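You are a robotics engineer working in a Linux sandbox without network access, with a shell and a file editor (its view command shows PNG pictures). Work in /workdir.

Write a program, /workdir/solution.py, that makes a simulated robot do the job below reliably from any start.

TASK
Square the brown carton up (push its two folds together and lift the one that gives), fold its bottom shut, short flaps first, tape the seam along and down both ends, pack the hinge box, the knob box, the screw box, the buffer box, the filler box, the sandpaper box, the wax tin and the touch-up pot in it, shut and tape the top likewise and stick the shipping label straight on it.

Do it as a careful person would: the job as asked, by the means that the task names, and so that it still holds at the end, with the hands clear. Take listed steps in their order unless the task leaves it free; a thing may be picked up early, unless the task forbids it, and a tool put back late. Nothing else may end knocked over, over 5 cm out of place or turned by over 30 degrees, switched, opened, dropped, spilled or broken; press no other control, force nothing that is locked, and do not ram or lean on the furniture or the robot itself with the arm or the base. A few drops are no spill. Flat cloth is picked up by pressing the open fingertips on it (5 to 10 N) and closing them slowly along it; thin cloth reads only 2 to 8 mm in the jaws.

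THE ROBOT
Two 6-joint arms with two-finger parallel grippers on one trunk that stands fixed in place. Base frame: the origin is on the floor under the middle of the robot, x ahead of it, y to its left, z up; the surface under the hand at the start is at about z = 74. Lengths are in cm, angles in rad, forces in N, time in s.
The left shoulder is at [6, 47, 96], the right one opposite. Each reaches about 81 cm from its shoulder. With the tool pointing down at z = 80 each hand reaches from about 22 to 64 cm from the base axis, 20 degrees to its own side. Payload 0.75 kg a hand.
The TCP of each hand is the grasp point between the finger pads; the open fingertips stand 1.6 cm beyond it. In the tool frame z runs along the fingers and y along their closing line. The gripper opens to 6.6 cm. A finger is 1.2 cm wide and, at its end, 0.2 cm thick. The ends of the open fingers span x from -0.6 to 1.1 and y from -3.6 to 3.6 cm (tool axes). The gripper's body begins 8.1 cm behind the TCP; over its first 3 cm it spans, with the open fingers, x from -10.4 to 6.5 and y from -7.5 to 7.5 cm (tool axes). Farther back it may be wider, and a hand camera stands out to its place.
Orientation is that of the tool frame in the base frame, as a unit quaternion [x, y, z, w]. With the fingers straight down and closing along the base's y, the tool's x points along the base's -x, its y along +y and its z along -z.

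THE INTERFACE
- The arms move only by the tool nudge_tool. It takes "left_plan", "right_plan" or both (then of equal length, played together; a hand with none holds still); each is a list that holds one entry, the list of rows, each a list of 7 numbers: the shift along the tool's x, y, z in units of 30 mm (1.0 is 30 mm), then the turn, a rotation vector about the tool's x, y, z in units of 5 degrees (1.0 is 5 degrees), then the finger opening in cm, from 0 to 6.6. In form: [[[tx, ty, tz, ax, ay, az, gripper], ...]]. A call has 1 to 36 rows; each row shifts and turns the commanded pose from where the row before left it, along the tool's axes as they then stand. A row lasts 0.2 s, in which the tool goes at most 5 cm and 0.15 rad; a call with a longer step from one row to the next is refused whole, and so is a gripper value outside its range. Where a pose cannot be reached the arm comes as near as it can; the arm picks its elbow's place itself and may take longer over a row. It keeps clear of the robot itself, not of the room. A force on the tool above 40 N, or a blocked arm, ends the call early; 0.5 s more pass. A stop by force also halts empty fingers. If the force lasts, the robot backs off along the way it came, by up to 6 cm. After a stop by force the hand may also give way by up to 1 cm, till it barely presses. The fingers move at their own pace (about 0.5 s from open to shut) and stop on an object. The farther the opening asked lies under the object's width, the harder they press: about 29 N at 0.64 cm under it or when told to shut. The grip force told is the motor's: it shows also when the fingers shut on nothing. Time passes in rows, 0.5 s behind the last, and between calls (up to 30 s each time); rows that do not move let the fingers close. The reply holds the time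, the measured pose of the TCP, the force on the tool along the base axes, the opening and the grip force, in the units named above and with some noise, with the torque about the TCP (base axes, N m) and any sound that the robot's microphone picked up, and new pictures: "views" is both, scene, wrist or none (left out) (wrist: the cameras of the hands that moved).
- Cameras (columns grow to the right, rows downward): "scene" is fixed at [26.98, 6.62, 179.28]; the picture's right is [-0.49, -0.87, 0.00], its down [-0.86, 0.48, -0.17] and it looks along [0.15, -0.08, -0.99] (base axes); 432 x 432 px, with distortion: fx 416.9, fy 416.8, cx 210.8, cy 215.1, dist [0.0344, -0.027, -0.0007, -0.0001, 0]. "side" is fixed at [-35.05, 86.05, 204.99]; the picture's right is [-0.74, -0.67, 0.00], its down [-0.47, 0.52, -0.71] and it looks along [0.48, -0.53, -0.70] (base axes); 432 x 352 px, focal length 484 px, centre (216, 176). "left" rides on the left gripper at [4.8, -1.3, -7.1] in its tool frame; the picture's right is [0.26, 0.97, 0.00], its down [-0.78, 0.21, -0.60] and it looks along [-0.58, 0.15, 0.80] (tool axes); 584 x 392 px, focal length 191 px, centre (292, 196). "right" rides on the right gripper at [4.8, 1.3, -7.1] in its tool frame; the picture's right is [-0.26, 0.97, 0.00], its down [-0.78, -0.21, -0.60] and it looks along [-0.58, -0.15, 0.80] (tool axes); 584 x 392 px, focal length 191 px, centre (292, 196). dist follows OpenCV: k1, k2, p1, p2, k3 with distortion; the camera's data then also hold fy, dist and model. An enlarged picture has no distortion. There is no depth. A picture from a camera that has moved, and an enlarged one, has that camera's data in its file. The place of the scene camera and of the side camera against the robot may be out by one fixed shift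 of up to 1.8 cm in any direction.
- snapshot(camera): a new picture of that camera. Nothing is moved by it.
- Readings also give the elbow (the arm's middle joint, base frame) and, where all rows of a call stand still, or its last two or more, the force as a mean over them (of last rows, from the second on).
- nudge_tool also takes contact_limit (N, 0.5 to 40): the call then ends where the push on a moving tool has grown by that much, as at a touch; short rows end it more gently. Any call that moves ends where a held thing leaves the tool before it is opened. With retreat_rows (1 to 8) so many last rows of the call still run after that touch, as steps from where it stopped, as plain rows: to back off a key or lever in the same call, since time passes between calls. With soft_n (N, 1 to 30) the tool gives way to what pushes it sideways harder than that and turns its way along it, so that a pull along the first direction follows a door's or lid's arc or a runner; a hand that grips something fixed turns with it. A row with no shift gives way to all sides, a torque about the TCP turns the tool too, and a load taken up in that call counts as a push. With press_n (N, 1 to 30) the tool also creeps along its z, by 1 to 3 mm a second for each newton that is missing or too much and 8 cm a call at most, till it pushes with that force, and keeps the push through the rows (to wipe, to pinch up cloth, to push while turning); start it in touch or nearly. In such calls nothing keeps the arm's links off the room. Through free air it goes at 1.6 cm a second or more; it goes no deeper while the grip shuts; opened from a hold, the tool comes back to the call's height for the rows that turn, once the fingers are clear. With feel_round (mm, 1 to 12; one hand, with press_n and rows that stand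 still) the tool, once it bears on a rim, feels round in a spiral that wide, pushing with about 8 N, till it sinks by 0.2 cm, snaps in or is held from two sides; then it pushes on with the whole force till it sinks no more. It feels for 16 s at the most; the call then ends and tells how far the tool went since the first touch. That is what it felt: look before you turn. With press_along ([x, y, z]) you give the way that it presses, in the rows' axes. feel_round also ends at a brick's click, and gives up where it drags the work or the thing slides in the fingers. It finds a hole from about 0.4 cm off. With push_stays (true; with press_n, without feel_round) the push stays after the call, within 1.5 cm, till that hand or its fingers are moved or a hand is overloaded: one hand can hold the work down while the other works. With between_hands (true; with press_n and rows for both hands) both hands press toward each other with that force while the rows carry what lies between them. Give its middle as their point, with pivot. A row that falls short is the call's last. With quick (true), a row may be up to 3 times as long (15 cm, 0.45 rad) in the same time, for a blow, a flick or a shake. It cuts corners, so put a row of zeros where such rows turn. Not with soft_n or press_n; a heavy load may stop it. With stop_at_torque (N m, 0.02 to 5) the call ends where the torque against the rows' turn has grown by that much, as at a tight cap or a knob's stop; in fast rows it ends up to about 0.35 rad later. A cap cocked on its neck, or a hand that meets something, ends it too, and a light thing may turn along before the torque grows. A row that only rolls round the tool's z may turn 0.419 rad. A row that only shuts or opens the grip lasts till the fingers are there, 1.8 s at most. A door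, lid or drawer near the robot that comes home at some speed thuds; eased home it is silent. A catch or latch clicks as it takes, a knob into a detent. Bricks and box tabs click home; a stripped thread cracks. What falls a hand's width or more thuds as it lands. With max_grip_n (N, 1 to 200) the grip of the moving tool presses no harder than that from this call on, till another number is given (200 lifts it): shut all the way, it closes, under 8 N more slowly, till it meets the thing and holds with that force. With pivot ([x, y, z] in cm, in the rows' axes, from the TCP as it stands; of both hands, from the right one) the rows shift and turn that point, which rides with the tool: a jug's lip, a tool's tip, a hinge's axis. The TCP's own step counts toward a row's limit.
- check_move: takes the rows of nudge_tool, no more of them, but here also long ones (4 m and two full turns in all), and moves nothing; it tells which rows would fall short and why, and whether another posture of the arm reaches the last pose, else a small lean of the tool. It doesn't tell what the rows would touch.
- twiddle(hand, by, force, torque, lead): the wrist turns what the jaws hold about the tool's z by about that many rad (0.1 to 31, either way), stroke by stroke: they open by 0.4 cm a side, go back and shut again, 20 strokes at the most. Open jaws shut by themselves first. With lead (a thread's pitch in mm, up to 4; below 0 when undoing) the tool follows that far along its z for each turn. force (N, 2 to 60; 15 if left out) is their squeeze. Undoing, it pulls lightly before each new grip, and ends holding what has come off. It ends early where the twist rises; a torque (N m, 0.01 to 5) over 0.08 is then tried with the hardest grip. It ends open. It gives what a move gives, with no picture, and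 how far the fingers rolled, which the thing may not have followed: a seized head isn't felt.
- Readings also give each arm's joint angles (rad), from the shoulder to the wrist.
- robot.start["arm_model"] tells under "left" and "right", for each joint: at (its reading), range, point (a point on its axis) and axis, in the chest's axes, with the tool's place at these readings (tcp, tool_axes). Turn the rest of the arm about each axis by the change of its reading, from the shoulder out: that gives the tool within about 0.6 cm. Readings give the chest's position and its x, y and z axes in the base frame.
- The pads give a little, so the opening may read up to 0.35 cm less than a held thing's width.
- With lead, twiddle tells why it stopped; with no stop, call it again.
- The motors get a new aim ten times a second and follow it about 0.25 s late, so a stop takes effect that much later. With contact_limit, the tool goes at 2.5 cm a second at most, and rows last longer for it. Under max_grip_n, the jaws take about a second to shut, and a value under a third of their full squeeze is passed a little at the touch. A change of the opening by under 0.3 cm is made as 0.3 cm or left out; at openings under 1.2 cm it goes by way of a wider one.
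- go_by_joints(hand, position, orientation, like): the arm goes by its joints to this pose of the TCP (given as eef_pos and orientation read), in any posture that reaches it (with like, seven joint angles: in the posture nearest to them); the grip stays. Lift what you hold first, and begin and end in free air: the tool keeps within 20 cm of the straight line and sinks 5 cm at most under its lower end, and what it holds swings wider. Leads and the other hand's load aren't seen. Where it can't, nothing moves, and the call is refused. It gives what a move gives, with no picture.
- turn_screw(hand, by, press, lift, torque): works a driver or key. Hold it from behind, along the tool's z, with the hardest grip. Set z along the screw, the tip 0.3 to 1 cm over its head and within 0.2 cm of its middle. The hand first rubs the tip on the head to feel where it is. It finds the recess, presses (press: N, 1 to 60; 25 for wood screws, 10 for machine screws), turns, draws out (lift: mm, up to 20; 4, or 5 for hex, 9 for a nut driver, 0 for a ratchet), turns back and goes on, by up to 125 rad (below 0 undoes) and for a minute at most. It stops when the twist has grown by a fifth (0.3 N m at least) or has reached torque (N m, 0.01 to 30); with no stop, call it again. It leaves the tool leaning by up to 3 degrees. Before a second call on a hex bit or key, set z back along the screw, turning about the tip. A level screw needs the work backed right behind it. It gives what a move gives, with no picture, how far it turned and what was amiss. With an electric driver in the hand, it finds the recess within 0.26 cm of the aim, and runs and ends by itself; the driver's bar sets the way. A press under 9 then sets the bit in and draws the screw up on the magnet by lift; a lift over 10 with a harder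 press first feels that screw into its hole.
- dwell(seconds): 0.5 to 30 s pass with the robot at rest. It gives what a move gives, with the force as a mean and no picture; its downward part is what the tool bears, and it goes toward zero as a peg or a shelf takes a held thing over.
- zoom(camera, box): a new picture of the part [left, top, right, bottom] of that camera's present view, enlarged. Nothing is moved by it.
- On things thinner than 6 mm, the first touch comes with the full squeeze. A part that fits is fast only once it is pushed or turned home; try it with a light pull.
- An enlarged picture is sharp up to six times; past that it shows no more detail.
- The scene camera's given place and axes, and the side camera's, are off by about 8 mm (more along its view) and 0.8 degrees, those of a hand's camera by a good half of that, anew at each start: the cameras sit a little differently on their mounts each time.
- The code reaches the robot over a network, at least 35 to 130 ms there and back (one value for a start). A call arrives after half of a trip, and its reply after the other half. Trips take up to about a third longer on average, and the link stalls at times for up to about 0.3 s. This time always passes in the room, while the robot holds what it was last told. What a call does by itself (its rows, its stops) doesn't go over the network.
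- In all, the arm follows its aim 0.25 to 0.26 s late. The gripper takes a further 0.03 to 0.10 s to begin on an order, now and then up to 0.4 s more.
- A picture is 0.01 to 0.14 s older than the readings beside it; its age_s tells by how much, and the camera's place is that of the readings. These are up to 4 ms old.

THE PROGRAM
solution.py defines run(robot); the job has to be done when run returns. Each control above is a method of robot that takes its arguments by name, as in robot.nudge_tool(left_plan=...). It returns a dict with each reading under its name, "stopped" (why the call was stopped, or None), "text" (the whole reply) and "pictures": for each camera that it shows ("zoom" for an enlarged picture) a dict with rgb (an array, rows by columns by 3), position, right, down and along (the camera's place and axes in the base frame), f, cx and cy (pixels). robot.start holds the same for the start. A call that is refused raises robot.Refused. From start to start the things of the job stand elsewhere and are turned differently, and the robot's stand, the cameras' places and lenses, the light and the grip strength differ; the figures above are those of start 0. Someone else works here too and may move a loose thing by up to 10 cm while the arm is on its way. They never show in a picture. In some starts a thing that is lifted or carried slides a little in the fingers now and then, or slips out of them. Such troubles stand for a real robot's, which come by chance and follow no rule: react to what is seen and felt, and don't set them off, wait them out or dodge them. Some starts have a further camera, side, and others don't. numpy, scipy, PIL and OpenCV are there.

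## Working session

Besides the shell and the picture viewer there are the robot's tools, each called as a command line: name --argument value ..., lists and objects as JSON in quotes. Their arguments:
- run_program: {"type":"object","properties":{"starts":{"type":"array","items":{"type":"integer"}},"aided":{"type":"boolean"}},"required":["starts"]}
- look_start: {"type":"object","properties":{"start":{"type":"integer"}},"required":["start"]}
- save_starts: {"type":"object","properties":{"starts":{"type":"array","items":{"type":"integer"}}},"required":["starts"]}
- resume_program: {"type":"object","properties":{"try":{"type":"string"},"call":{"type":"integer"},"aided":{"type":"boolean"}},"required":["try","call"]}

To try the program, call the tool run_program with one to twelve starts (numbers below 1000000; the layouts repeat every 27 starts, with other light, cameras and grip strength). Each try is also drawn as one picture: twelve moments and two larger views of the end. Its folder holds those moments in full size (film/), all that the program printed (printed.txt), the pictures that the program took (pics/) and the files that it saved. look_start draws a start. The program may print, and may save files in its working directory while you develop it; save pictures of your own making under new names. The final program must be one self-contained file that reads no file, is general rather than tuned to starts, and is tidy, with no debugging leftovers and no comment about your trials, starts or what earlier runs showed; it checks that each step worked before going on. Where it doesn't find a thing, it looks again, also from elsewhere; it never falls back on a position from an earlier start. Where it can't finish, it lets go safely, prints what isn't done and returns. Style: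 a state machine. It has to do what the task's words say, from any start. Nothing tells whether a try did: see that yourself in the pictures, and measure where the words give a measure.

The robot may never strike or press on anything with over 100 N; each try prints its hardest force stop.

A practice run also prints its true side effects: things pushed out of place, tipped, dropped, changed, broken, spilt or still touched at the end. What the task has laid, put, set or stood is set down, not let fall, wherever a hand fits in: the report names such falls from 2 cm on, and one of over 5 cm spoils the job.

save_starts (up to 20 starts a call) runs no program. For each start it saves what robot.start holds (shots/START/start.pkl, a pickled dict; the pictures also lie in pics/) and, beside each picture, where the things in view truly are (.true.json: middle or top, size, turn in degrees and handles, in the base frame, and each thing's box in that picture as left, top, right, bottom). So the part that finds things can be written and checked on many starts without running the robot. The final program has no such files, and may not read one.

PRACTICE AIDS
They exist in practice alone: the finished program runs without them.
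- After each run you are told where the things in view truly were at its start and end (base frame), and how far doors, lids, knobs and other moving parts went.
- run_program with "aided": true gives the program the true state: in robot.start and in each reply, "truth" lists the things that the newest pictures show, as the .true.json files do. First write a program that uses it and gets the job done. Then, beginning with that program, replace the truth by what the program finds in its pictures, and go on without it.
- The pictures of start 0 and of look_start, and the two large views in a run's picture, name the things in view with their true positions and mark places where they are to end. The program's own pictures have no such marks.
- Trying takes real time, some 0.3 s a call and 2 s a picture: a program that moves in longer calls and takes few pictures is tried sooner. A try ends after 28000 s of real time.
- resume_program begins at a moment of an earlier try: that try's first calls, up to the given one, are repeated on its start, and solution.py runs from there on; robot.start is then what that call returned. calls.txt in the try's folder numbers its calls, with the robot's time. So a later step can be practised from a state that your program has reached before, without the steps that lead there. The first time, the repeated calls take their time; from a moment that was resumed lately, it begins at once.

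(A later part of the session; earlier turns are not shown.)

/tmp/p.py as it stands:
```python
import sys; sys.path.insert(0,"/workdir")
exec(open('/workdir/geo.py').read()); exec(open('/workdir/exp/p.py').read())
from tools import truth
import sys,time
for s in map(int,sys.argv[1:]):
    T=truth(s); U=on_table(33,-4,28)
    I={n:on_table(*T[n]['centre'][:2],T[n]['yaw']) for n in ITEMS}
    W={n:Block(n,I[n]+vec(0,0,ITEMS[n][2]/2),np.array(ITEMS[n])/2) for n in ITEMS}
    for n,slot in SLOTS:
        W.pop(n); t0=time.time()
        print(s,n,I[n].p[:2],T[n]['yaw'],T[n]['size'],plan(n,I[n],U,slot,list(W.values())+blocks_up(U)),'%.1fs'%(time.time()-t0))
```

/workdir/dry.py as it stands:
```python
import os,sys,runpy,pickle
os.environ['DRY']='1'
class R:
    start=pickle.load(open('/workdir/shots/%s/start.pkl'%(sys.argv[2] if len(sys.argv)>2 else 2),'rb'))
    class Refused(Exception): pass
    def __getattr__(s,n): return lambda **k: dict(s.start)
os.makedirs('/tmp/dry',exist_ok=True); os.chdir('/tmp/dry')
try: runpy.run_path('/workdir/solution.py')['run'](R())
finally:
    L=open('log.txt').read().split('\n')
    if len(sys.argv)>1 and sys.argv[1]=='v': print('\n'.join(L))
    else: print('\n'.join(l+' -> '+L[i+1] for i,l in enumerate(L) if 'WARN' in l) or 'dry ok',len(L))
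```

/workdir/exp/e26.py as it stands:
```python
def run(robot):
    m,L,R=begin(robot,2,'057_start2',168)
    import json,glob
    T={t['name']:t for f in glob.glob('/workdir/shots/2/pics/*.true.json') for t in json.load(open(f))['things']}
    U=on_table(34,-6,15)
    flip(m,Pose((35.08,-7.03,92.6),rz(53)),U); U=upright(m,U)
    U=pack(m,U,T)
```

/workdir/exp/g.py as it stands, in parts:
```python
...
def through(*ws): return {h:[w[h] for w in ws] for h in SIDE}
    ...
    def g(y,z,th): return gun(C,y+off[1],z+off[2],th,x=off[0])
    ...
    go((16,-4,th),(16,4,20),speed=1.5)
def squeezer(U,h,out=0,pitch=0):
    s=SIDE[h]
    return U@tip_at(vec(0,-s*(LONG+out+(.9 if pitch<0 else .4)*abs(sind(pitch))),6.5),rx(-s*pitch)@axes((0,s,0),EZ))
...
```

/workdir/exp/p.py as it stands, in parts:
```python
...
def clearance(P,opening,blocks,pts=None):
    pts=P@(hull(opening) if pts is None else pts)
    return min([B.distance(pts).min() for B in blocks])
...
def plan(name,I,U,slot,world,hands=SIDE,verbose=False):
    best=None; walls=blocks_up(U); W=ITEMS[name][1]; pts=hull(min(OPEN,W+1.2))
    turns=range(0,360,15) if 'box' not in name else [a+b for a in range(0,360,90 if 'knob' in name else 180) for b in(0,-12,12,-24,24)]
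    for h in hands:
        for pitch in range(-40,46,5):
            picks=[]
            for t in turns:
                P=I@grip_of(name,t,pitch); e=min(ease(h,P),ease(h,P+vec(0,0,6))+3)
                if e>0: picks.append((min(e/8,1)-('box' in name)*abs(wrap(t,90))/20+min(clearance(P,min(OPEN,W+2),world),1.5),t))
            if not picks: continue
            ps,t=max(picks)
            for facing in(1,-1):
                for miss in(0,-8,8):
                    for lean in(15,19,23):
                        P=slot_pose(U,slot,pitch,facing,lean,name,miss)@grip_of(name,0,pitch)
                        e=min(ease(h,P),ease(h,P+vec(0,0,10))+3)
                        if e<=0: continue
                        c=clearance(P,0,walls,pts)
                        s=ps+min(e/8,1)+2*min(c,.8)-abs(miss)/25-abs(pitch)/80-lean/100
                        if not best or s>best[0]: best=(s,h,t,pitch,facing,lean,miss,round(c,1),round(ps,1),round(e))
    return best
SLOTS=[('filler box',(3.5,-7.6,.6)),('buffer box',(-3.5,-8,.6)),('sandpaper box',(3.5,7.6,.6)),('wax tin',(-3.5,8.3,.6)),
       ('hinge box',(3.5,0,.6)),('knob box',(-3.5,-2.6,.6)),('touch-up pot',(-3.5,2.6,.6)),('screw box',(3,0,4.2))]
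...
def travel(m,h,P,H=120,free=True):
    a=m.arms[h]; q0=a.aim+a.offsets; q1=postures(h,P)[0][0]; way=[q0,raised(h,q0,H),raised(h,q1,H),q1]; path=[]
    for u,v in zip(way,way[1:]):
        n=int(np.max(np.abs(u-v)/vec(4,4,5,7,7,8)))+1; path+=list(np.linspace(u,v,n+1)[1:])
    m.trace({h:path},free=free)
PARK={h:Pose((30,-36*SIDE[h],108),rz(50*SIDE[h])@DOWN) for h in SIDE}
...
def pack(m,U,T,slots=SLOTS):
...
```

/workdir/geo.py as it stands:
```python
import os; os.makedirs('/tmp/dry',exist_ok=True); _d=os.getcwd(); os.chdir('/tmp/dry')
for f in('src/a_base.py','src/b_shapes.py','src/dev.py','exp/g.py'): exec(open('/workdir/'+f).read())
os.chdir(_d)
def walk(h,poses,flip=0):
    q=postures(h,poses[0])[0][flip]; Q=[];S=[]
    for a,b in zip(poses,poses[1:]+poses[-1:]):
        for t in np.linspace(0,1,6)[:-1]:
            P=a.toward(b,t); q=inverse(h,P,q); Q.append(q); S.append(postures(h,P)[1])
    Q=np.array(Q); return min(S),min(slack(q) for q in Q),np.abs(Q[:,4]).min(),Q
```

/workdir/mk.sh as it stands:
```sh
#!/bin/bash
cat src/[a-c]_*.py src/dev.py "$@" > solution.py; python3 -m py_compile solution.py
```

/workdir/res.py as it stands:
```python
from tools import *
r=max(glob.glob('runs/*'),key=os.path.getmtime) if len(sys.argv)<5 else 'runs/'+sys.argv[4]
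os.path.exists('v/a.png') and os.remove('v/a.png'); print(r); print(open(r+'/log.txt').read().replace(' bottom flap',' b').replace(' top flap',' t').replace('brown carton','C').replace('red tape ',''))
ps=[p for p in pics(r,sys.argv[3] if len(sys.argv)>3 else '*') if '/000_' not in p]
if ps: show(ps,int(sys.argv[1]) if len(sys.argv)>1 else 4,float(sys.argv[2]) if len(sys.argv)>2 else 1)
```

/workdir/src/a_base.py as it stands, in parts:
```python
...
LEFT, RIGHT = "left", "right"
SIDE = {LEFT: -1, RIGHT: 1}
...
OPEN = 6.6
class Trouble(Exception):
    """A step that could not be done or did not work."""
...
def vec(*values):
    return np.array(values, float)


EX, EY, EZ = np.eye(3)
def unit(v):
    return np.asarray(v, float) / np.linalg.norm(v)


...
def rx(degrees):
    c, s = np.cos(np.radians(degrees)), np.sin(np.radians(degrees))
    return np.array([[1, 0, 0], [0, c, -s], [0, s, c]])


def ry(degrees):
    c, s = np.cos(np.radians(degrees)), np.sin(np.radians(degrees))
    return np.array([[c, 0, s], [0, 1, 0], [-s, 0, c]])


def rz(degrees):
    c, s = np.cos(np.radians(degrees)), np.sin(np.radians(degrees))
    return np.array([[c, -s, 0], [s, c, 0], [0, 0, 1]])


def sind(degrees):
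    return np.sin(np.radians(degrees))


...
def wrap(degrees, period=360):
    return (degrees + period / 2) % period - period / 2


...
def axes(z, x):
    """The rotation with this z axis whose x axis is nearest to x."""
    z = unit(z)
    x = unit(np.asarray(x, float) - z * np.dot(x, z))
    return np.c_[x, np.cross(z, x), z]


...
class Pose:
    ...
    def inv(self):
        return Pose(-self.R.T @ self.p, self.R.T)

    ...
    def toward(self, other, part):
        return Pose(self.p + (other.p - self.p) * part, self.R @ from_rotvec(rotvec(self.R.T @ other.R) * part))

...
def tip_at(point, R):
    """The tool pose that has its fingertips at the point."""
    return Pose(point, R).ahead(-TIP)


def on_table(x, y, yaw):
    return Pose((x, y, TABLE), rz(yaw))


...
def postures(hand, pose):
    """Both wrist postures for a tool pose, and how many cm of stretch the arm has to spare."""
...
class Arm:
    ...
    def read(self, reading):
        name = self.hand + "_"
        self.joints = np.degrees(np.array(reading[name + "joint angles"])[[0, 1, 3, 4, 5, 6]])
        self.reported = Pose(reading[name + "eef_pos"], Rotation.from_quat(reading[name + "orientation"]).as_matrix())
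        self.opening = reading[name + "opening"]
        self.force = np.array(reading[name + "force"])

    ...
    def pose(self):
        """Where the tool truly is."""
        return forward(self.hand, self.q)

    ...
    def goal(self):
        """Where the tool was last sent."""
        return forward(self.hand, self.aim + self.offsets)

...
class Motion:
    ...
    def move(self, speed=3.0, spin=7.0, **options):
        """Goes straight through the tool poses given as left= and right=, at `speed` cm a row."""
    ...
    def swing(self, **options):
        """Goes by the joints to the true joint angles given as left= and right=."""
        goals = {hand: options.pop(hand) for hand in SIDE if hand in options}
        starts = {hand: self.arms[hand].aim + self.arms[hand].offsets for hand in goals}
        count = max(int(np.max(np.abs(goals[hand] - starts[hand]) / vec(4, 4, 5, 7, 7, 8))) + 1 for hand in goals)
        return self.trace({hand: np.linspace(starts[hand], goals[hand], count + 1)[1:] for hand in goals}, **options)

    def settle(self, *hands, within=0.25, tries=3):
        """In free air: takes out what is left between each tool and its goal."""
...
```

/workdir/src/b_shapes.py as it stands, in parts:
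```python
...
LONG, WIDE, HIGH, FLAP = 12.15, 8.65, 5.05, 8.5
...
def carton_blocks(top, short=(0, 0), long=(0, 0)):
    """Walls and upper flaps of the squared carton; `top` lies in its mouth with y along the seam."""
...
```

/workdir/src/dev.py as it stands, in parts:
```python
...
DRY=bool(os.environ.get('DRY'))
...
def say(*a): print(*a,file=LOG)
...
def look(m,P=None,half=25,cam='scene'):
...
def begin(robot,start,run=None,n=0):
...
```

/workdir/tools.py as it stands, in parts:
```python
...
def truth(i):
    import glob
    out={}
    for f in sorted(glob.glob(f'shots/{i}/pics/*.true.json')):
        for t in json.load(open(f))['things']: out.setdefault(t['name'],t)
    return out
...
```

```bash
cd /workdir; python res.py 5 .5 | cut -c1-150 | grep -v "mean force" | sed 's/left b.*C \[/C [/'
```

```text
runs/063_start2
170 348.1  l tip [23.4 1.9 95. ] err [0.1 0.1 -0.1] F [2 -8 0] g 5.99 r tip [46.8 -15.8 95.3] err [0. -0. 0.2] F [-12 -4 -2] g 5.98
171 349.6  l tip [23.9 1.8 86.2] err [0.3 0.2 0.1] F [0 -1 2] g 5.99 r tip [46.5 -15.6 86.4] err [0.1 -0. 0.3] F [2 1 2] g 5.98
172 350.7  l tip [23.6 1.9 85.7] err [-0. 0.3 -0.3] F [0 0 2] g 5.99 r tip [46.4 -15.5 86. ] err [-0. 0.1 -0.1] F [2 0 3] g 5.98
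173 351.7  l tip [23.5 1.6 86. ] err [-0.1 -0. -0.1] F [0 6 1] g 5.99
174 352.7  r tip [46.2 -15.7 85.9] err [-0.2 -0.1 -0.2] F [-8 -4 0] g 5.98
175 354.2  l tip [24.7 -0.2 85.7] err [-1.1 -0.1 -0.4] F [-11 14 1] g 5.99 r tip [45.4 -15.1 86.3] err [1. -1.1 0.2] F [19 -2 -2] g 5.98
    squeeze 17 out -1.40
176 355.0  l tip [24.6 -0.3 85.6] err [-1.3 -0.1 -0.4] F [-12 16 1] g 5.99 r tip [45.4 -15.2 86.2] err [1.2 -1.3 0.1] F [21 -4 -2] g 5.98
    squeeze 19 out -1.51
    C [29.9, -13.8, 87.6] yaw -36.0 tilt 90
    wall-tips [-5.13 -6.09  1.68] 8.1
178 357.0  l tip [25.8 -0.2 94.1] err [-0.3 -0. -0. ] F [-1 0 -4] g 5.99 r tip [43.8 -13.9 93.9] err [-0.2 -0.1 -0.2] F [0 0 -3] g 5.98
    squeeze 0 out -1.91
    front b 90 | C [29.8, -13.7, 87.6] yaw -34.0 tilt 90
    wall-tips [-5.   -6.62 -6.39] 10.5
180 359.4  l tip [28.8 4.1 95.1] err [-0.1 -0.2 0.1] F [3 -8 0] g 5.99 r tip [40.4 -14.4 95.2] err [0.2 -0.1 0.2] F [8 3 -1] g 5.98
    squeeze -3 out -2.31
181 361.9  l tip [32.1 7.3 96.1] err [-0.1 -0.1 0.1] F [-3 4 0] g 5.99 r tip [35.8 -13.3 96.1] err [0. -0. 0.1] F [6 2 -1] g 5.98
    squeeze 2 out -2.71
    back b 91 | front b 90 | C [29.8, -13.7, 87.6] yaw -34.0 tilt 90
    wall-tips [ -4.15 -10.69  -8.53] 14.3
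183 364.7  l tip [32.6 6.6 96.3] err [0.3 -0.1 0.3] F [1 0 4] g 5.99 r tip [35.7 -12.6 96.2] err [-0. -0. 0.2] F [1 2 3] g 5.98
    squeeze -1 out -3.11
    back b 91 | front b 90 | C [29.8, -13.7, 87.6] yaw -34.0 tilt 90
    wall-tips [ -4.33 -10.68  -8.68] 14.4
185 366.5  l tip [32.8 5.9 96.3] err [0.3 0. 0.3] F [1 -1 3] g 5.99 r tip [35.4 -11.9 96.3] err [-0.1 0. 0.3] F [1 0 2] g 5.98
    squeeze -1 out -3.51
    back b 91 | front b 90 | C [29.8, -13.7, 87.6] yaw -34.0 tilt 90
    wall-tips [ -4.31 -10.74  -8.7 ] 14.5
187 370.9  l tip [32.9 5.5 96.1] err [0.4 -0. 0.1] F [-4 4 2] g 5.99 r tip [37.2 -12.2 97.8] err [1.6 -0.7 1.8] F [8 -6 16] g 5.78
    squeeze 7 out -3.91
188 375.2  l tip [33. 5. 96.1] err [0.4 -0.1 0.1] F [-3 3 0] g 5.99 r tip [35.3 -10.9 96.3] err [-0.1 0.3 0.3] F [2 0 1] g 5.98
    squeeze 2 out -4.31
    back b 91 | C [22.1, -8.1, 87.6] yaw -73.0 tilt 90
    wall-tips [-12.06  -5.19  -8.58] 15.7
190 376.5  l tip [33.1 3.9 92.8] err [0.7 0.2 0.6] F [-4 11 9] g 5.99 r tip [35.4 -11.3 93.5] err [-0.2 0.4 1.2] F [-4 2 16] g 5.98
    squeeze 5 out -4.71
    back b 91 | C [22.5, -8.3, 87.6] yaw -73.0 tilt 90
    wall-tips [-11.76  -4.6   -5.54] 13.8
192 378.1  l tip [34.3 2.9 92.9] err [0. 0. 0.] F [2 -3 0] g 5.99 r tip [36.1 -11.1 93.1] err [0. 0. 0.] F [2 2 2] g 5.98 stopped in row 3 (left hand)
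```

View /workdir/v/a.png

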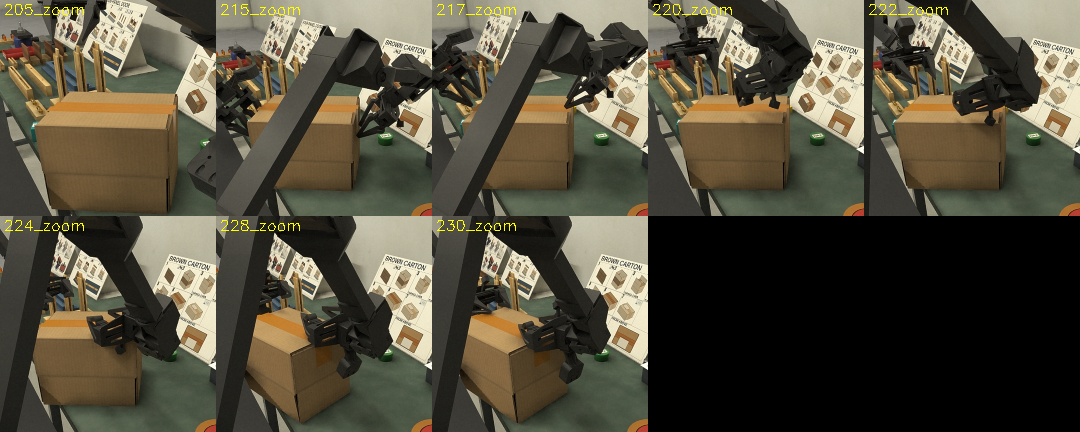

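```bash
cd /workdir; python - <<'E'
s=open('exp/g.py').read()
i=s.index('def squeezer'); s=s[:i]+'''def squeezer(U,h,out=0,swing=0,pitch=0,gap=5):
    s=SIDE[h]; lean=rx(-s*pitch)@rz(swing)
    return U@tip_at(vec(0,-s*(LONG+out+.5*abs(sind(swing))),6.4+gap/2)-lean@EZ*gap/2,lean@axes((0,s,0),EX))
def blocks_up(U,**k): return carton_blocks(U@Pose((0,0,10.1)),**k)
def flip(m,C,E):
    U=C@Pose(R=ry(180)); mid=Pose((0,0,6.5)); L,R=m.arms.values(); out=[-.9]
    def hands(U,out,a=0,b=0): return {LEFT:squeezer(U,LEFT,out,41*a,25*b),RIGHT:squeezer(U,RIGHT,out,19*a,22*b)}
    def carry(ws,**k):
        m.move(**through(*[hands(U,out[0],a,b) for U,a,b in ws]),free=False,**k)
        if DRY: return
        F=(L.force-R.force)@unit(L.tip-R.tip)/2; out[0]+=np.clip((F-22)/25,-.4,.4); say('    squeeze %.0f out %.2f'%(F,out[0]))
        if F<6: raise Trouble('slip')
    def see():
        look(m,C.p,28)
        if DRY: return
        t=m.robot.truth['brown carton']; say('    wall-tips',t['centre']-(L.tip+R.tip)/2,'%.1f'%np.linalg.norm(t['centre']-(L.tip+R.tip)/2))
    L.grip=R.grip=5; m.world=blocks_up(U)
    m.swing(**{h:postures(h,P+vec(0,0,14))[0][0] for h,P in hands(U,4,1).items()})
    m.move(**hands(U,1.8,1)); m.settle(LEFT,RIGHT); m.world=None
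    carry([(U,1,0)],speed=.8); carry([(U,1,0)],speed=.8); see()
    B=U@mid+vec(0,0,1.8); A=Pose((*E.p[:2],B.p[2]),E.R@ry(180))
    carry([(B@mid.inv(),1,0)],speed=1); see()
    for ts in np.linspace(.1,1,10).reshape(2,-1): carry([(B.toward(A,t)@mid.inv(),1-t,0) for t in ts],speed=1.5,spin=5)
    A=Pose((*E.p[:2],94),A.R); carry([(A@mid.inv(),0,0)],speed=1.5); see()
    for ts in np.arange(10,181,10).reshape(2,-1): carry([(A@Pose(R=ry(a))@mid.inv(),0,0) for a in ts])
    see(); carry([(E+vec(0,0,6.5),0,0)],speed=1.5)
    for ts in np.linspace(1/6,1,6).reshape(2,-1):
        carry([(E+vec(0,0,6.5-4.5*t),0,t) for t in ts],speed=1.5,spin=4); see()
    err=sum(a.pose.p-a.goal.p for a in m.arms.values())/2; E2=E+(-err); say('err',err)
    carry([(E2+vec(0,0,.3),0,1)],speed=.8); see()
    m.move(**hands(E,3,0,1),speed=.8,free=False); m.world=blocks_up(E)
    m.move(**hands(E+vec(0,0,12),7,0,1)); look(m,C.p,28)
'''
open('exp/g.py','w').write(s)
E
sed -i 's/on_table(34,-6,15)/on_table(33,-5,8)/' exp/e26.py
./mk.sh exp/g.py exp/p.py exp/e26.py; python dry.py v| head -24;  grep -E "^[a-z]+[ -]" /tmp/dry/log.txt
```

```text
169 l tip [ 21.9   2.9 100.2] q [ 64   6 140 163  58 -81] r tip [ 48.1 -16.8 100.2] q [ 13  51  58  83 110 -20]
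  WARN left wrist/slab 0.3 at 4/5; left camera/slab 0.3 at 4/5
170 l tip [23.7  1.6 86.2] q [ 62  38 133 163  82 -88] r tip [ 46.4 -15.5  86.2] q [ 15  64  61  78 106 -37]
  WARN left camera/slab 0.6 at 0/4
171 l tip [25.8 -0.1 86.2] q [ 59  39 128 161  78 -86] r tip [ 44.2 -13.9  86.2] q [ 17  61  68  79 103 -40]
172 l tip [25.8 -0.1 86.2] q [ 59  39 128 161  78 -86] r tip [ 44.2 -13.9  86.2] q [ 17  61  68  79 103 -40]
173 l tip [25.8 -0.1 88. ] q [ 59  35 129 161  76 -85] r tip [ 44.2 -13.9  88. ] q [ 17  59  69  79 104 -39]
174 l tip [28.2  3.8 88. ] q [ 50  35 132 149  79 -83] r tip [ 39.8 -15.8  88. ] q [ 15  46  99  85  93 -55]
175 l tip [31.4  6.1 88. ] q [ 41  35 130 138  79 -80] r tip [ 34.6 -16.1  88. ] q [ 17  37 123  98  87 -71]
176 l tip [31.4  6.1 94.1] q [ 41  23 132 136  72 -73] r tip [ 34.6 -16.1  94.1] q [ 17  26 125  98  86 -61]
177 l tip [31.5  6.2 94. ] q [ 41  23 132 136  72  17] r tip [ 34.7 -16.1  94. ] q [ 17  26 125  98  86  29]
178 l tip [31.4  6.1 93.9] q [ 41  23 132 136  72 107] r tip [ 34.6 -16.1  93.9] q [ 17  26 125  98  86 118]
179 l tip [31.4  6.1 86.9] q [ 41  38 130 138  80  99] r tip [ 34.6 -16.1  86.9] q [ 17  39 123  98  87 108]
180 l tip [31.4  6.7 84.7] q [ 41  32 131 135  65 102] r tip [ 34.6 -16.6  84.7] q [ 17  36 124  94  77 111]
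181 l tip [31.3  7.2 82.6] q [ 42  28 130 130  50 108] r tip [ 34.7 -17.1  82.6] q [ 18  32 124  90  66 116]
err [0. 0. 0.]
182 l tip [31.3  7.2 80.9] q [ 42  31 130 132  51 105] r tip [ 34.7 -17.1  80.9] q [ 18  35 124  91  66 113]
183 l tip [30.7 11.  80.6] q [ 37  30 136 129  56 102] r tip [ 35.2 -20.9  80.6] q [ 11  36 124  85  68 112]
184 l tip [30.2 15.  92.6] q [ 30   2 141 106  47 129] r tip [ 35.8 -24.9  92.6] q [  4  14 125  73  76 132]
filler box (np.float64(4.033667371056482), 'left', 180, -20, -1, 19, 0, np.float64(0.6), 2.5, 7)
185 r tip [ 30.  -36.  106.4] q [ 25 -18 105   0  93 -25]
186 l tip [52.4 15.8 80.6] q [ 28  41  76  20  51 119]
187 l tip [52.4 15.8 74.6] q [ 28  47  77  22  44 116]
188 l tip [52.4 15.8 74.6] q [ 28  47  77  22  44 116]
err [0. 0. 0.]
filler box (np.float64(4.033667371056482), 'left', 180, -20, -1, 19, 0, np.float64(0.6), 2.5, 7)
buffer box (np.float64(3.1172179632714045), 'left', 0, 40, 1, 23, 0, np.float64(0.5), np.float64(1.9), 10)
sandpaper box (np.float64(4.2446344638531945), 'left', 180, -15, 1, 19, 0, np.float64(0.6), 2.5, 15)
wax tin (np.float64(3.6155122353206193), 'right', 225, -40, 1, 23, 0, np.float64(0.5), np.float64(2.4), 22)
hinge box (np.float64(3.2885993040279855), 'left', 0, 35, 1, 19, -8, np.float64(0.5), np.float64(2.2), 11)
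knob box (np.float64(3.785342910417351), 'left', 270, 30, 1, 19, 0, np.float64(0.4), 2.5, 18)
touch-up pot (np.float64(4.258418814620607), 'left', 345, 0, 1, 15, 0, np.float64(0.5), 2.5, 9)
screw box (np.float64(2.43154505180537), 'left', 12, 30, 1, 19, 0, np.float64(0.3), np.float64(1.4), 8)
```

resume_program --try "057_start2" --call 168 --aided true

```text
start 2: the program crashed; ended at 345 s after 3 calls; force stops 0; side effects: none; picture: runs/064_start2/film.png
truly, at the start (base frame, cm): brown carton middle [41.0, -3.5, 74.2], turned -90.0 degrees; hinge box middle [37.1, 13.9, 75.8], turned -92.0 degrees; brown carton inside top [36.5, -3.5, 82.8], turned -90.0 degrees; knob box middle [27.5, 25.7, 76.0], turned 158.0 degrees; screw box middle [65.2, 21.4, 75.4], turned -83.0 degrees; buffer box middle [35.7, 29.5, 75.1], turned -169.0 degrees; filler box middle [52.3, 16.1, 75.1], turned -78.0 degrees; sandpaper box middle [47.8, 30.5, 75.2], turned -45.0 degrees; wax tin middle [61.5, -5.5, 75.3], turned -15.0 degrees; touch-up pot middle [36.5, 22.1, 76.0], turned -11.0 degrees; shipping label middle [65.5, -28.0, 81.5], turned -90.0 degrees; brown carton back bottom flap middle [31.6, -20.5, 75.2], turned to 0.0 degrees (shut 90.0, open 0.0); brown carton front bottom flap middle [31.6, -3.5, 74.2], turned to 0.0 degrees (shut 90.0, open 0.0); end rail middle [39.0, 42.5, 84.3], turned -90.0 degrees; brown carton left bottom flap middle [32.0, 0.0, 74.9], turned to 0.0 degrees (shut 90.0, open 0.0); brown carton back wall middle [41.0, -20.5, 75.2], turned to 178.0 degrees (shut 90.0, open 0.0)
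truly, at the end (base frame, cm): brown carton middle [29.9, -13.9, 87.6], turned -37.0 degrees; hinge box middle [37.1, 13.9, 75.8], turned -92.0 degrees; brown carton inside top [35.0, -6.9, 92.1], turned -37.0 degrees; knob box middle [27.5, 25.7, 76.0], turned 158.0 degrees; screw box middle [65.2, 21.4, 75.4], turned -83.0 degrees; buffer box middle [35.7, 29.5, 75.1], turned -169.0 degrees; filler box middle [52.3, 16.1, 75.1], turned -78.0 degrees; sandpaper box middle [47.8, 30.5, 75.2], turned -45.0 degrees; wax tin middle [61.5, -5.5, 75.3], turned -15.0 degrees; touch-up pot middle [36.5, 22.1, 76.0], turned -11.0 degrees; shipping label middle [65.5, -28.0, 81.5], turned -90.0 degrees; brown carton right wall middle [45.0, -14.3, 87.6], turned to 88.2 degrees (shut 90.0, open 0.0); brown carton left wall middle [25.4, 0.2, 87.6], turned to 88.2 degrees (shut 90.0, open 0.0); brown carton right bottom flap middle [41.7, -11.8, 91.2], turned to 105.4 degrees (shut 90.0, open 0.0); brown carton left bottom flap middle [28.8, -2.5, 91.5], turned to 100.8 degrees (shut 90.0, open 0.0); brown carton right top flap middle [45.0, -14.4, 78.7], turned to -0.0 degrees (shut 90.0, open 0.0)
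truly, parts that move: brown carton back bottom flap turns from 90 (shut) to 0 (open) degrees: 0 at the start, 0 to 90.7 on the way, 90.7 at the end; brown carton front bottom flap turns from 90 (shut) to 0 (open) degrees: 0 at the start, 0 to 0 on the way, 0 at the end; brown carton left bottom flap turns from 90 (shut) to 0 (open) degrees: 0 at the start, 0 to 100.8 on the way, 100.8 at the end; brown carton back wall turns from 90 (shut) to 0 (open) degrees: 178 at the start, 91.8 to 178 on the way, 91.8 at the end; brown carton left wall turns from 90 (shut) to 0 (open) degrees: 88.2 at the start, 88.2 to 88.2 on the way, 88.2 at the end; brown carton right wall turns from 90 (shut) to 0 (open) degrees: 88.2 at the start, 88.2 to 88.2 on the way, 88.2 at the end; brown carton right bottom flap turns from 90 (shut) to 0 (open) degrees: 105.4 at the start, 105.4 to 105.4 on the way, 105.4 at the end; brown carton right top flap turns from 90 (shut) to 0 (open) degrees: -0 at the start, -0 to -0 on the way, -0 at the end
Traceback (most recent call last):
  File "solution.py", line 773, in run
    flip(m,Pose((35.08,-7.03,92.6),rz(53)),U); U=upright(m,U)
    ~~~~^^^^^^^^^^^^^^^^^^^^^^^^^^^^^^^^^^^^^
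  File "solution.py", line 674, in flip
    m.move(**hands(U,1.8,1)); m.settle(LEFT,RIGHT); m.world=None
    ~~~~~~^^^^^^^^^^^^^^^^^^
  File "solution.py", line 341, in move
    return self.trace({hand: path[1:] for hand, path in paths.items()}, **options)
           ~~~~~~~~~~^^^^^^^^^^^^^^^^^^^^^^^^^^^^^^^^^^^^^^^^^^^^^^^^^^^^^^^^^^^^^
  File "solution.py", line 496, in trace
    return super().trace(paths,**o)
           ~~~~~~~~~~~~~^^^^^^^^^^^
  File "solution.py", line 320, in trace
    stopped = self.play({hand: self.arms[hand].commands(
  File "solution.py", line 510, in play
    if r and 'row\'s line' not in r and getattr(s,'strict',True): raise Trouble(r)
                                                                  ^^^^^^^^^^^^^^^^
devmod.Trouble: left hand out of reach, approached as far as the arm can: row 5 (row 5: the arm would meet the robot's body; short by 0.5 cm and 0.0 rad)
```

```bash
cd /workdir; python res.py 5 .5 | cut -c1-150 | grep -v "mean force" | sed 's/left b.*C \[/C [/'
```

```text
runs/064_start2
170 343.1  l tip [22.2 2.9 100.1] err [0.3 0.1 -0. ] F [3 -5 -4] g 5.00 r tip [48. -16.9 100.3] err [-0.1 -0. 0.1] F [-10 -1 2] g 4.99
171 344.8  l tip [23.7 1.6 86.8] err [0. 0. 0.] F [-2 3 4] g 5.00 r tip [46.1 -15.4 86.2] err [0. 0. 0.] F [-9 -2 3] g 4.99 left hand out of reach, ap
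```

View /workdir/v/a.png

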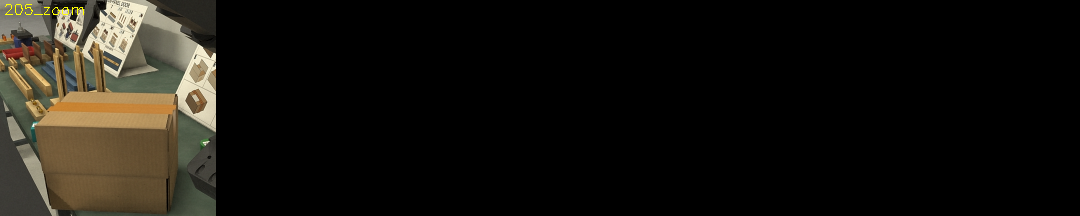

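```bash
cd /workdir; python - <<'E'
s=open('exp/g.py').read()
s=s.replace("return U@tip_at(vec(0,-s*(LONG+out+.5*abs(sind(swing))),6.4+gap/2)-lean@EZ*gap/2,lean@axes((0,s,0),EX))","up=EZ*gap/2*(1 if pitch>=0 else -1)\n    return U@tip_at(vec(0,-s*(LONG+out+.5*abs(sind(swing))),6.4)+up-lean@up,lean@axes((0,s,0),EX))")
s=s.replace("squeezer(U,LEFT,out,41*a,25*b)","squeezer(U,LEFT,out,41*a,25*b-12*a)")
open('exp/g.py','w').write(s)
E
./mk.sh exp/g.py exp/p.py exp/e26.py; python dry.py v| head -18 | grep WARN
```

```text
(no output)
```

resume_program --try "057_start2" --call 168 --aided true

```text
start 2: the program crashed; ended at 538 s after 95 calls; force stops 1, the hardest at 44 N; side effects: kit carton left top is still touched; picture: runs/065_start2/film.png
truly, at the start (base frame, cm): brown carton middle [41.0, -3.5, 74.2], turned -90.0 degrees; hinge box middle [37.1, 13.9, 75.8], turned -92.0 degrees; brown carton inside top [36.5, -3.5, 82.8], turned -90.0 degrees; knob box middle [27.5, 25.7, 76.0], turned 158.0 degrees; screw box middle [65.2, 21.4, 75.4], turned -83.0 degrees; buffer box middle [35.7, 29.5, 75.1], turned -169.0 degrees; filler box middle [52.3, 16.1, 75.1], turned -78.0 degrees; sandpaper box middle [47.8, 30.5, 75.2], turned -45.0 degrees; wax tin middle [61.5, -5.5, 75.3], turned -15.0 degrees; touch-up pot middle [36.5, 22.1, 76.0], turned -11.0 degrees; shipping label middle [65.5, -28.0, 81.5], turned -90.0 degrees; brown carton back bottom flap middle [31.6, -20.5, 75.2], turned to 0.0 degrees (shut 90.0, open 0.0); brown carton front bottom flap middle [31.6, -3.5, 74.2], turned to 0.0 degrees (shut 90.0, open 0.0); end rail middle [39.0, 42.5, 84.3], turned -90.0 degrees; brown carton left bottom flap middle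 [32.0, 0.0, 74.9], turned to 0.0 degrees (shut 90.0, open 0.0); brown carton back wall middle [41.0, -20.5, 75.2], turned to 178.0 degrees (shut 90.0, open 0.0)
truly, at the end (base frame, cm): brown carton middle [41.5, -0.6, 79.2], turned -85.0 degrees; hinge box middle [36.6, 16.4, 75.8], turned -84.0 degrees; brown carton inside top [32.9, -1.5, 74.8], turned -85.0 degrees; knob box middle [27.5, 25.7, 76.0], turned 158.0 degrees; screw box middle [65.2, 21.4, 75.4], turned -83.0 degrees; buffer box middle [30.2, -9.7, 75.9], turned -86.0 degrees; filler box middle [37.0, -8.6, 75.8], turned -84.0 degrees; sandpaper box middle [36.1, 6.8, 76.0], turned 96.0 degrees; wax tin middle [28.4, 6.8, 76.0], turned 52.0 degrees; touch-up pot middle [36.5, 22.2, 76.0], turned -11.0 degrees; shipping label middle [65.5, -28.0, 81.5], turned -90.0 degrees; brown carton left top flap middle [31.8, 10.2, 88.2], turned to 2.9 degrees (shut 90.0, open 0.0); brown carton left wall middle [31.7, 10.4, 79.2], turned to 88.2 degrees (shut 90.0, open 0.0); brown carton left bottom flap middle [32.3, 6.1, 74.6], turned to 90.0 degrees (shut 90.0, open 0.0); brown carton front top flap middle [41.5, -0.6, 88.6], turned to 0.8 degrees (shut 90.0, open 0.0); brown carton front bottom flap middle [37.2, -1.1, 74.2], turned to 90.3 degrees (shut 90.0, open 0.0)
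truly, parts that move: brown carton back bottom flap turns from 90 (shut) to 0 (open) degrees: 0 at the start, 0 to 90.7 on the way, 90.3 at the end; brown carton front bottom flap turns from 90 (shut) to 0 (open) degrees: 0 at the start, 0 to 90.4 on the way, 90.3 at the end; brown carton left bottom flap turns from 90 (shut) to 0 (open) degrees: 0 at the start, 0 to 100.8 on the way, 90 at the end; brown carton back wall turns from 90 (shut) to 0 (open) degrees: 178 at the start, 91.8 to 178 on the way, 91.8 at the end; brown carton left wall turns from 90 (shut) to 0 (open) degrees: 88.2 at the start, 88.2 to 88.2 on the way, 88.2 at the end; brown carton right wall turns from 90 (shut) to 0 (open) degrees: 88.2 at the start, 88.2 to 88.2 on the way, 88.2 at the end; brown carton right bottom flap turns from 90 (shut) to 0 (open) degrees: 105.4 at the start, 91.4 to 105.4 on the way, 91.4 at the end; brown carton right top flap turns from 90 (shut) to 0 (open) degrees: -0 at the start, -0 to 0.4 on the way, 0.4 at the end
Traceback (most recent call last):
  File "solution.py", line 775, in run
    U=pack(m,U,T)
  File "solution.py", line 755, in pack
    m.move(**{h:P},speed=1.5); m.settle(h,tries=1); m.jaws(**{h:0},rows=4)
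    ~~~~~~^^^^^^^^^^^^^^^^^^^
  File "solution.py", line 341, in move
    return self.trace({hand: path[1:] for hand, path in paths.items()}, **options)
           ~~~~~~~~~~^^^^^^^^^^^^^^^^^^^^^^^^^^^^^^^^^^^^^^^^^^^^^^^^^^^^^^^^^^^^^
  File "solution.py", line 496, in trace
    return super().trace(paths,**o)
           ~~~~~~~~~~~~~^^^^^^^^^^^
  File "solution.py", line 320, in trace
    stopped = self.play({hand: self.arms[hand].commands(
  File "solution.py", line 510, in play
    if r and 'row\'s line' not in r and getattr(s,'strict',True): raise Trouble(r)
                                                                  ^^^^^^^^^^^^^^^^
devmod.Trouble: stopped in row 4 (left hand): the force on the tool passed its limit at 44 N (the readings are from after the stop); the commanded pose is now the measured one
```

```bash
cd /workdir; python res.py 5 .45 | cut -c1-150 | grep -v "mean force" | sed 's/left b.*C \[/C [/'
```

```text
runs/065_start2
170 343.5  l tip [21.8 3.3 100.2] err [0.3 0. -0.1] F [4 -5 -3] g 5.00 r tip [48. -16.9 100.3] err [-0.1 -0. 0.1] F [-10 -1 2] g 4.99
171 345.2  l tip [23.6 2. 86.3] err [0.3 0.1 0. ] F [-2 3 4] g 5.00 r tip [46.1 -15.4 86.3] err [-0.2 0.1 0.1] F [-8 -2 3] g 4.99
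172 346.2  l tip [23.3 1.8 86.3] err [0. -0.1 -0. ] F [-2 2 3] g 5.00 r tip [46.2 -15.4 86.1] err [-0.1 0.2 -0.1] F [-9 -3 4] g 4.99
173 347.6  l tip [24. -0. 86.2] err [-1.3 -0.3 -0. ] F [-13 14 7] g 5.00 r tip [45.5 -15. 86.3] err [1.2 -1.1 0.2] F [19 -5 -7] g 4.97
    squeeze 19 out -1.04
174 348.5  l tip [23.9 -0.1 86.1] err [-1.5 -0.3 -0.2] F [-14 14 5] g 4.99 r tip [45.5 -14.9 86.5] err [1.4 -1.2 0.3] F [20 -6 -8] g 4.97
    squeeze 20 out -1.13
    C [29.6, -14.6, 87.7] yaw -34.0 tilt 90
    wall-tips [-5.11 -7.06  1.4 ] 8.8
176 349.7  l tip [24. -0.1 87.5] err [-1.5 -0.2 -0.5] F [-9 4 -6] g 4.95 r tip [45.6 -15. 88.2] err [1.6 -1.2 0.2] F [19 -7 -6] g 4.99
    squeeze 14 out -1.43
    C [29.7, -14.6, 89.5] yaw -34.0 tilt 90
    wall-tips [-5.13 -7.05  1.65] 8.9
178 351.5  l tip [27. 3.5 87.7] err [-1.3 -0. -0.2] F [-13 19 5] g 4.97 r tip [42.1 -17.4 88.2] err [2.4 -2.1 0.2] F [21 -21 -7] g 4.99
    squeeze 26 out -1.27
179 353.2  l tip [32. 6.6 87.4] err [0.5 0.8 -0.6] F [-8 26 5] g 5.00 r tip [37. -18.1 88. ] err [2.4 -2.3 -0. ] F [10 -29 -7] g 4.99
    squeeze 29 out -1.01
180 354.8  l tip [32.4 7. 93.4] err [0.9 1. -0.7] F [0 20 -7] g 5.00 r tip [36.2 -17.9 94. ] err [1.6 -1.9 -0.1] F [9 -26 -5] g 4.99
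    squeeze 24 out -0.94
    C [25.4, -6.0, 95.4] yaw -83.0 tilt 91
    wall-tips [-8.91 -0.56  1.72] 9.1
182 359.2  l tip [32.4 7.2 93.6] err [0.8 1.1 -0.4] F [-7 33 1] g 5.00 r tip [36.2 -17.9 93.9] err [1.5 -1.8 -0. ] F [4 -32 2] g 4.95
    squeeze 33 out -0.54
183 363.5  l tip [32.5 7.3 94.1] err [1. 0.8 0.2] F [0 16 -2] g 5.00 r tip [35.6 -17.7 93.7] err [0.9 -1.2 -0.2] F [2 -19 0] g 5.00
    squeeze 17 out -0.73
    C [42.4, -3.7, 93.5] yaw -83.0 tilt 89
    wall-tips [ 8.37  1.52 -0.38] 8.5
185 365.3  l tip [32.9 7.4 87.1] err [1.5 1.1 0.2] F [-7 31 8] g 5.00 r tip [35.7 -17.7 86.6] err [1.1 -1.4 -0.3] F [-1 -29 0] g 5.09
    squeeze 30 out -0.40
186 367.1  l tip [32.3 8.1 84.2] err [1. 0.9 -0.5] F [2 13 -9] g 4.90 r tip [35.5 -17.9 85. ] err [0.8 -0.8 0.3] F [6 -14 -6] g 4.91
    squeeze 14 out -0.73
    C [42.4, -3.7, 83.9] yaw -83.0 tilt 88
    wall-tips [ 8.5   1.22 -0.67] 8.6
188 369.1  l tip [32.1 8.7 81.5] err [0.8 1.3 -1.1] F [-3 21 -8] g 4.75 r tip [35.8 -18.3 82.8] err [1. -1.1 0.2] F [7 -19 -5] g 4.82
    squeeze 21 out -0.79
    C [42.5, -3.9, 80.4] yaw -84.0 tilt 90
    wall-tips [ 8.56  0.93 -1.73] 8.8
err [ 0.91  0.09 -0.45]
190 370.3  l tip [31.8 8.4 81.1] err [1.3 1.2 -0.3] F [-1 25 7] g 4.82 r tip [35.4 -18.5 81.5] err [1.5 -1.2 0.2] F [6 -28 4] g 4.75
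    squeeze 26 out -0.61
    C [42.1, -3.8, 79.6] yaw -84.0 tilt 90
    wall-tips [ 8.55  1.22 -1.7 ] 8.8
192 372.3  l tip [30.9 10.8 80.9] err [0.2 -0.3 0.3] F [1 -4 2] g 5.06 r tip [35.1 -20.5 80.9] err [-0.1 0.4 0.3] F [-5 0 3] g 4.99
193 373.9  l tip [30.4 15. 92.7] err [0.2 0. 0.1] F [5 -4 -4] g 5.00 r tip [35.8 -24.7 92.7] err [0. 0.2 0.1] F [0 1 -3] g 4.99
    back t 0 | front t 1 | left t 1 | left wall 88 | right t 0 | right wall 88 C [40.9, 0.0, 79.2] yaw -86.0 tilt 90
   U [32.32 -0.6  74.  ] 4.0
filler box (np.float64(4.24463446385319), 'left', 180, -15, -1, 19, 0, np.float64(0.6), 2.5, 8)
196 386.9  r tip [30.1 -36.4 106.4] err [0.1 -0.4 -0. ] F [1 0 -3] g 4.99
197 392.6  l tip [52.3 16. 80.9] err [-0. 0.1 0.2] F [2 -1 2] g 5.60
198 393.7  l tip [52.6 16. 80.8] err [0.2 0.1 0.2] F [-9 6 1] g 5.60
199 394.7  l tip [52.4 15.9 80.5] err [0. -0. -0.1] F [3 -1 2] g 5.60
201 396.3  l tip [52.3 15.9 74.4] err [-0.1 -0. -0.2] F [-1 1 2] g 5.60
203 399.5  l tip [52.4 15.8 80.7] err [0.1 -0.1 0. ] F [0 0 -5] g 3.31
204 403.5  l tip [33.1 -3.3 95.5] err [0.1 -0.1 -0. ] F [1 -1 2] g 3.31
205 405.6  l tip [36.3 -8. 83.9] err [0.1 0.2 -0.2] F [-5 9 0] g 3.31
206 406.6  l tip [36.2 -8. 83.8] err [0. 0.1 -0.3] F [-5 10 -1] g 3.31
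207 407.7  l tip [36.2 -8.2 84.1] err [0. -0. -0.] F [0 1 -4] g 3.31
208 409.7  l tip [36.3 -8.1 76.2] err [0.1 0. 0.2] F [1 -2 2] g 3.31
210 414.4  l tip [33.1 -3.2 95.7] err [0. 0. 0.2] F [4 -10 0] g 4.61
   U [32.32 -0.6  74.  ] 4.0
   placed filler box [ 3.35 -7.65  2.2 ] 0.0 5
buffer box (np.float64(3.349898796552329), 'left', 180, -20, -1, 19, 0, np.float64(0.6), np.float64(1.6), 11)
212 420.4  l tip [35.5 29.4 81. ] err [0.1 -0. 0.4] F [2 -1 3] g 6.01
213 421.4  l tip [35.6 29.6 80.6] err [0.2 0.1 -0. ] F [2 -1 3] g 6.01
214 422.4  l tip [35.2 29.6 80.5] err [-0.1 0.1 -0.1] F [0 0 2] g 6.01
216 424.1  l tip [35.3 29.4 74.6] err [-0. -0. -0.] F [-1 1 3] g 6.01
218 427.2  l tip [35.5 29.3 80.4] err [0.1 -0.1 -0.2] F [-1 -1 -4] g 3.65
219 432.3  l tip [32.1 -3.6 95.5] err [0.1 -0.1 -0.1] F [-6 9 -3] g 3.65
220 434.4  l tip [29.7 -9. 84. ] err [0.1 0.1 -0.2] F [-7 10 0] g 3.65
221 435.4  l tip [29.6 -9.1 84.3] err [-0. 0. 0.1] F [-7 11 0] g 3.65
222 437.4  l tip [29.7 -9.1 75.9] err [0.1 -0. -0.2] F [2 -1 2] g 3.65
224 441.9  l tip [32.1 -3.5 95.7] err [0. 0. 0.1] F [0 0 -4] g 4.95
   U [32.32 -0.6  74.  ] 4.0
   placed buffer box [-3.59 -7.97  2.1 ] -1.0 3
sandpaper box (np.float64(4.2446344638531865), 'left', 180, -15, 1, 19, 0, np.float64(0.6), 2.5, 23)
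226 446.5  l tip [48.3 30.2 81. ] err [0.3 -0.1 0.3] F [1 -1 4] g 6.55
227 447.5  l tip [48. 30.5 80.4] err [0.1 0.1 -0.2] F [2 -1 4] g 6.55
229 449.1  l tip [47.9 30.3 74.5] err [-0. -0.1 -0.1] F [2 0 2] g 6.55
231 452.3  l tip [47.8 30.1 80.5] err [-0.1 -0.2 -0.1] F [-1 0 -6] g 4.64
233 464.1  l tip [32.6 2.2 95.4] err [0. 0. -0.2] F [-4 12 -4] g 4.64
234 466.2  l tip [35.1 7.5 84.3] err [0. 0.1 -0. ] F [2 -4 0] g 4.64
235 468.2  l tip [35.3 7.4 76.1] err [0.2 0. -0.2] F [1 -1 2] g 4.64
237 472.8  l tip [32.8 2.3 95.4] err [0.2 0.1 -0.1] F [-4 13 -3] g 6.05
   U [32.32 -0.6  74.  ] 4.0
   placed sandpaper box [3.32 7.69 2.1 ] 0.0 2
wax tin (np.float64(3.6155122353206193), 'right', 225, -40, 1, 23, 0, np.float64(0.5), np.float64(2.4), 17)
239 477.2  l tip [30.2 35.9 106.2] err [0.2 -0.1 -0.2] F [5 -3 4] g 6.05
241 487.5  r tip [62.2 -5. 80.9] err [0. 0.1 0.3] F [-9 -7 2] g 6.59
242 488.5  r tip [62.3 -4.6 80.9] err [0. 0.4 0.3] F [0 -1 1] g 6.59
243 489.6  r tip [62.2 -4.9 80.5] err [-0. 0.2 -0.1] F [2 1 0] g 6.59
245 491.1  r tip [62. -5.1 74.4] err [-0.2 -0. -0.2] F [-8 -7 3] g 6.59
246 492.2  r tip [62.2 -5. 74.4] err [-0.1 0.1 -0.2] F [-5 -2 2] g 6.59
248 495.6  r tip [62.3 -5. 81. ] err [0.1 0. 0.3] F [10 9 -4] g 4.82
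251 512.6  r tip [31.7 3. 96.1] err [0.1 0.1 0.3] F [2 0 2] g 4.82
252 514.6  r tip [28.6 8.1 84.5] err [0.1 -0.2 -0. ] F [-5 -7 0] g 4.82
253 516.7  r tip [28.6 8.3 76.5] err [0.1 -0. 0. ] F [-5 -5 2] g 4.82
255 521.2  r tip [31.8 2.7 95.9] err [0.2 -0.2 0.1] F [0 0 -4] g 6.23
   U [32.32 -0.6  74.  ] 4.0
   placed wax tin [-3.72  8.68  2.  ] -43.0 0
hinge box (np.float64(2.503694620944389), 'left', 180, 5, 1, 19, 0, np.float64(0.4), np.float64(0.9), 24)
257 527.4  r tip [30.2 -36.3 106.5] err [0.2 -0.3 0.1] F [5 2 3] g 6.23
258 533.4  l tip [37.5 14.2 82.1] err [0.3 -0.1 0.8] F [3 -2 17] g 6.61
259 534.4  l tip [37.6 14.1 82. ] err [0.4 -0.1 0.6] F [4 -2 20] g 6.61
260 535.5  l tip [37.4 14.3 82. ] err [0.2 0. 0.6] F [2 2 16] g 6.55
261 536.5  l tip [37.4 14.4 82. ] err [0.3 0.1 0.6] F [0 5 21] g 6.55
263 537.9  l tip [37.9 13.4 82.1] err [0. 0. 0.] F [0 1 6] g 6.61 stopped in row 4 (left hand): the force on the tool passed its limit at 44 N (the re
```

View /workdir/v/a.png

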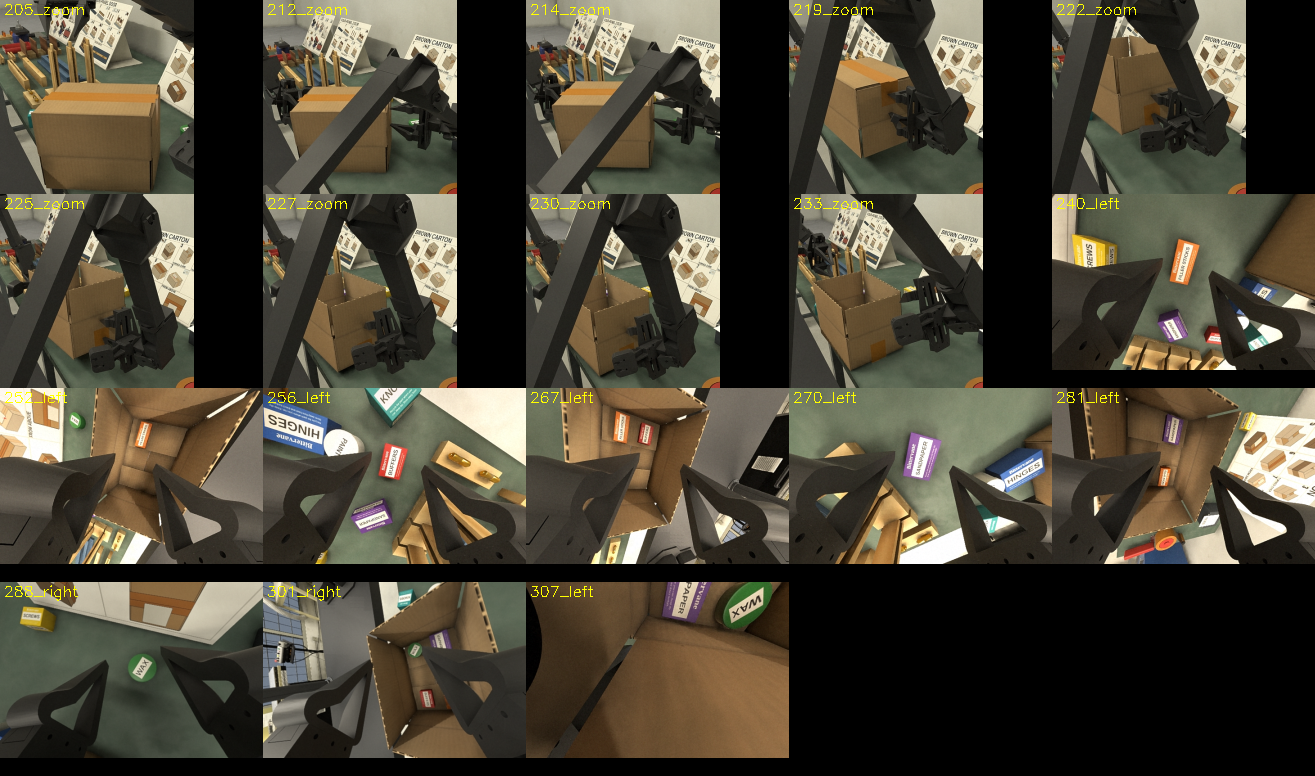

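```bash
cd /workdir; python - <<'E'
s=open('exp/p.py').read()
s=s.replace("                if e>0: picks.append((min(e/8,1)-('box' in name)*abs(wrap(t,90))/20+min(clearance(P,min(OPEN,W+2),world),1.5),t))",
"""                c=e>0 and min(clearance(P+vec(0,0,z),min(OPEN,W+2),world) for z in(0,6))
                if c>.4: picks.append((min(e/8,1)-('box' in name)*abs(wrap(t,90))/20+min(c,1.5),t))""")
s=s.replace("for miss in(0,-8,8):","for miss in(0,-8,8,-14,14):")
open('exp/p.py','w').write(s)
E
cat > exp/e27.py <<'E'
def run(robot):
    m,L,R=begin(robot,2,'065_start2',257)
    import json,glob
    T={t['name']:t for f in glob.glob('/workdir/shots/2/pics/*.true.json') for t in json.load(open(f))['things']}
    T['hinge box']=dict(centre=[36.6,16.4,75.8],yaw=-84)
    U=on_table(32.32,-.6,4)
    U=pack(m,U,T,[SLOTS[k] for k in (6,4,5,7)])
    travel(m,LEFT,PARK[LEFT]); look(m,U.p+vec(0,0,10),24)
E
./mk.sh exp/g.py exp/p.py exp/e27.py; python dry.py | grep -v "0\.[3456] at [0-9/]* ->";  grep -E "^[a-z]+[ -]" /tmp/dry/log.txt
```

```text
touch-up pot (np.float64(3.912282558056727), 'left', 105, 0, 1, 15, 0, np.float64(0.5), np.float64(2.2), 21)
hinge box (np.float64(3.0636415755512214), 'left', 0, 40, 1, 19, -14, np.float64(0.6), 2.5, 5)
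knob box (np.float64(4.090019406946094), 'left', 270, -5, -1, 15, 0, np.float64(0.4), 2.5, 15)
screw box (np.float64(2.257859020265413), 'left', 12, 30, 1, 15, -8, np.float64(0.3), np.float64(1.4), 16)
```

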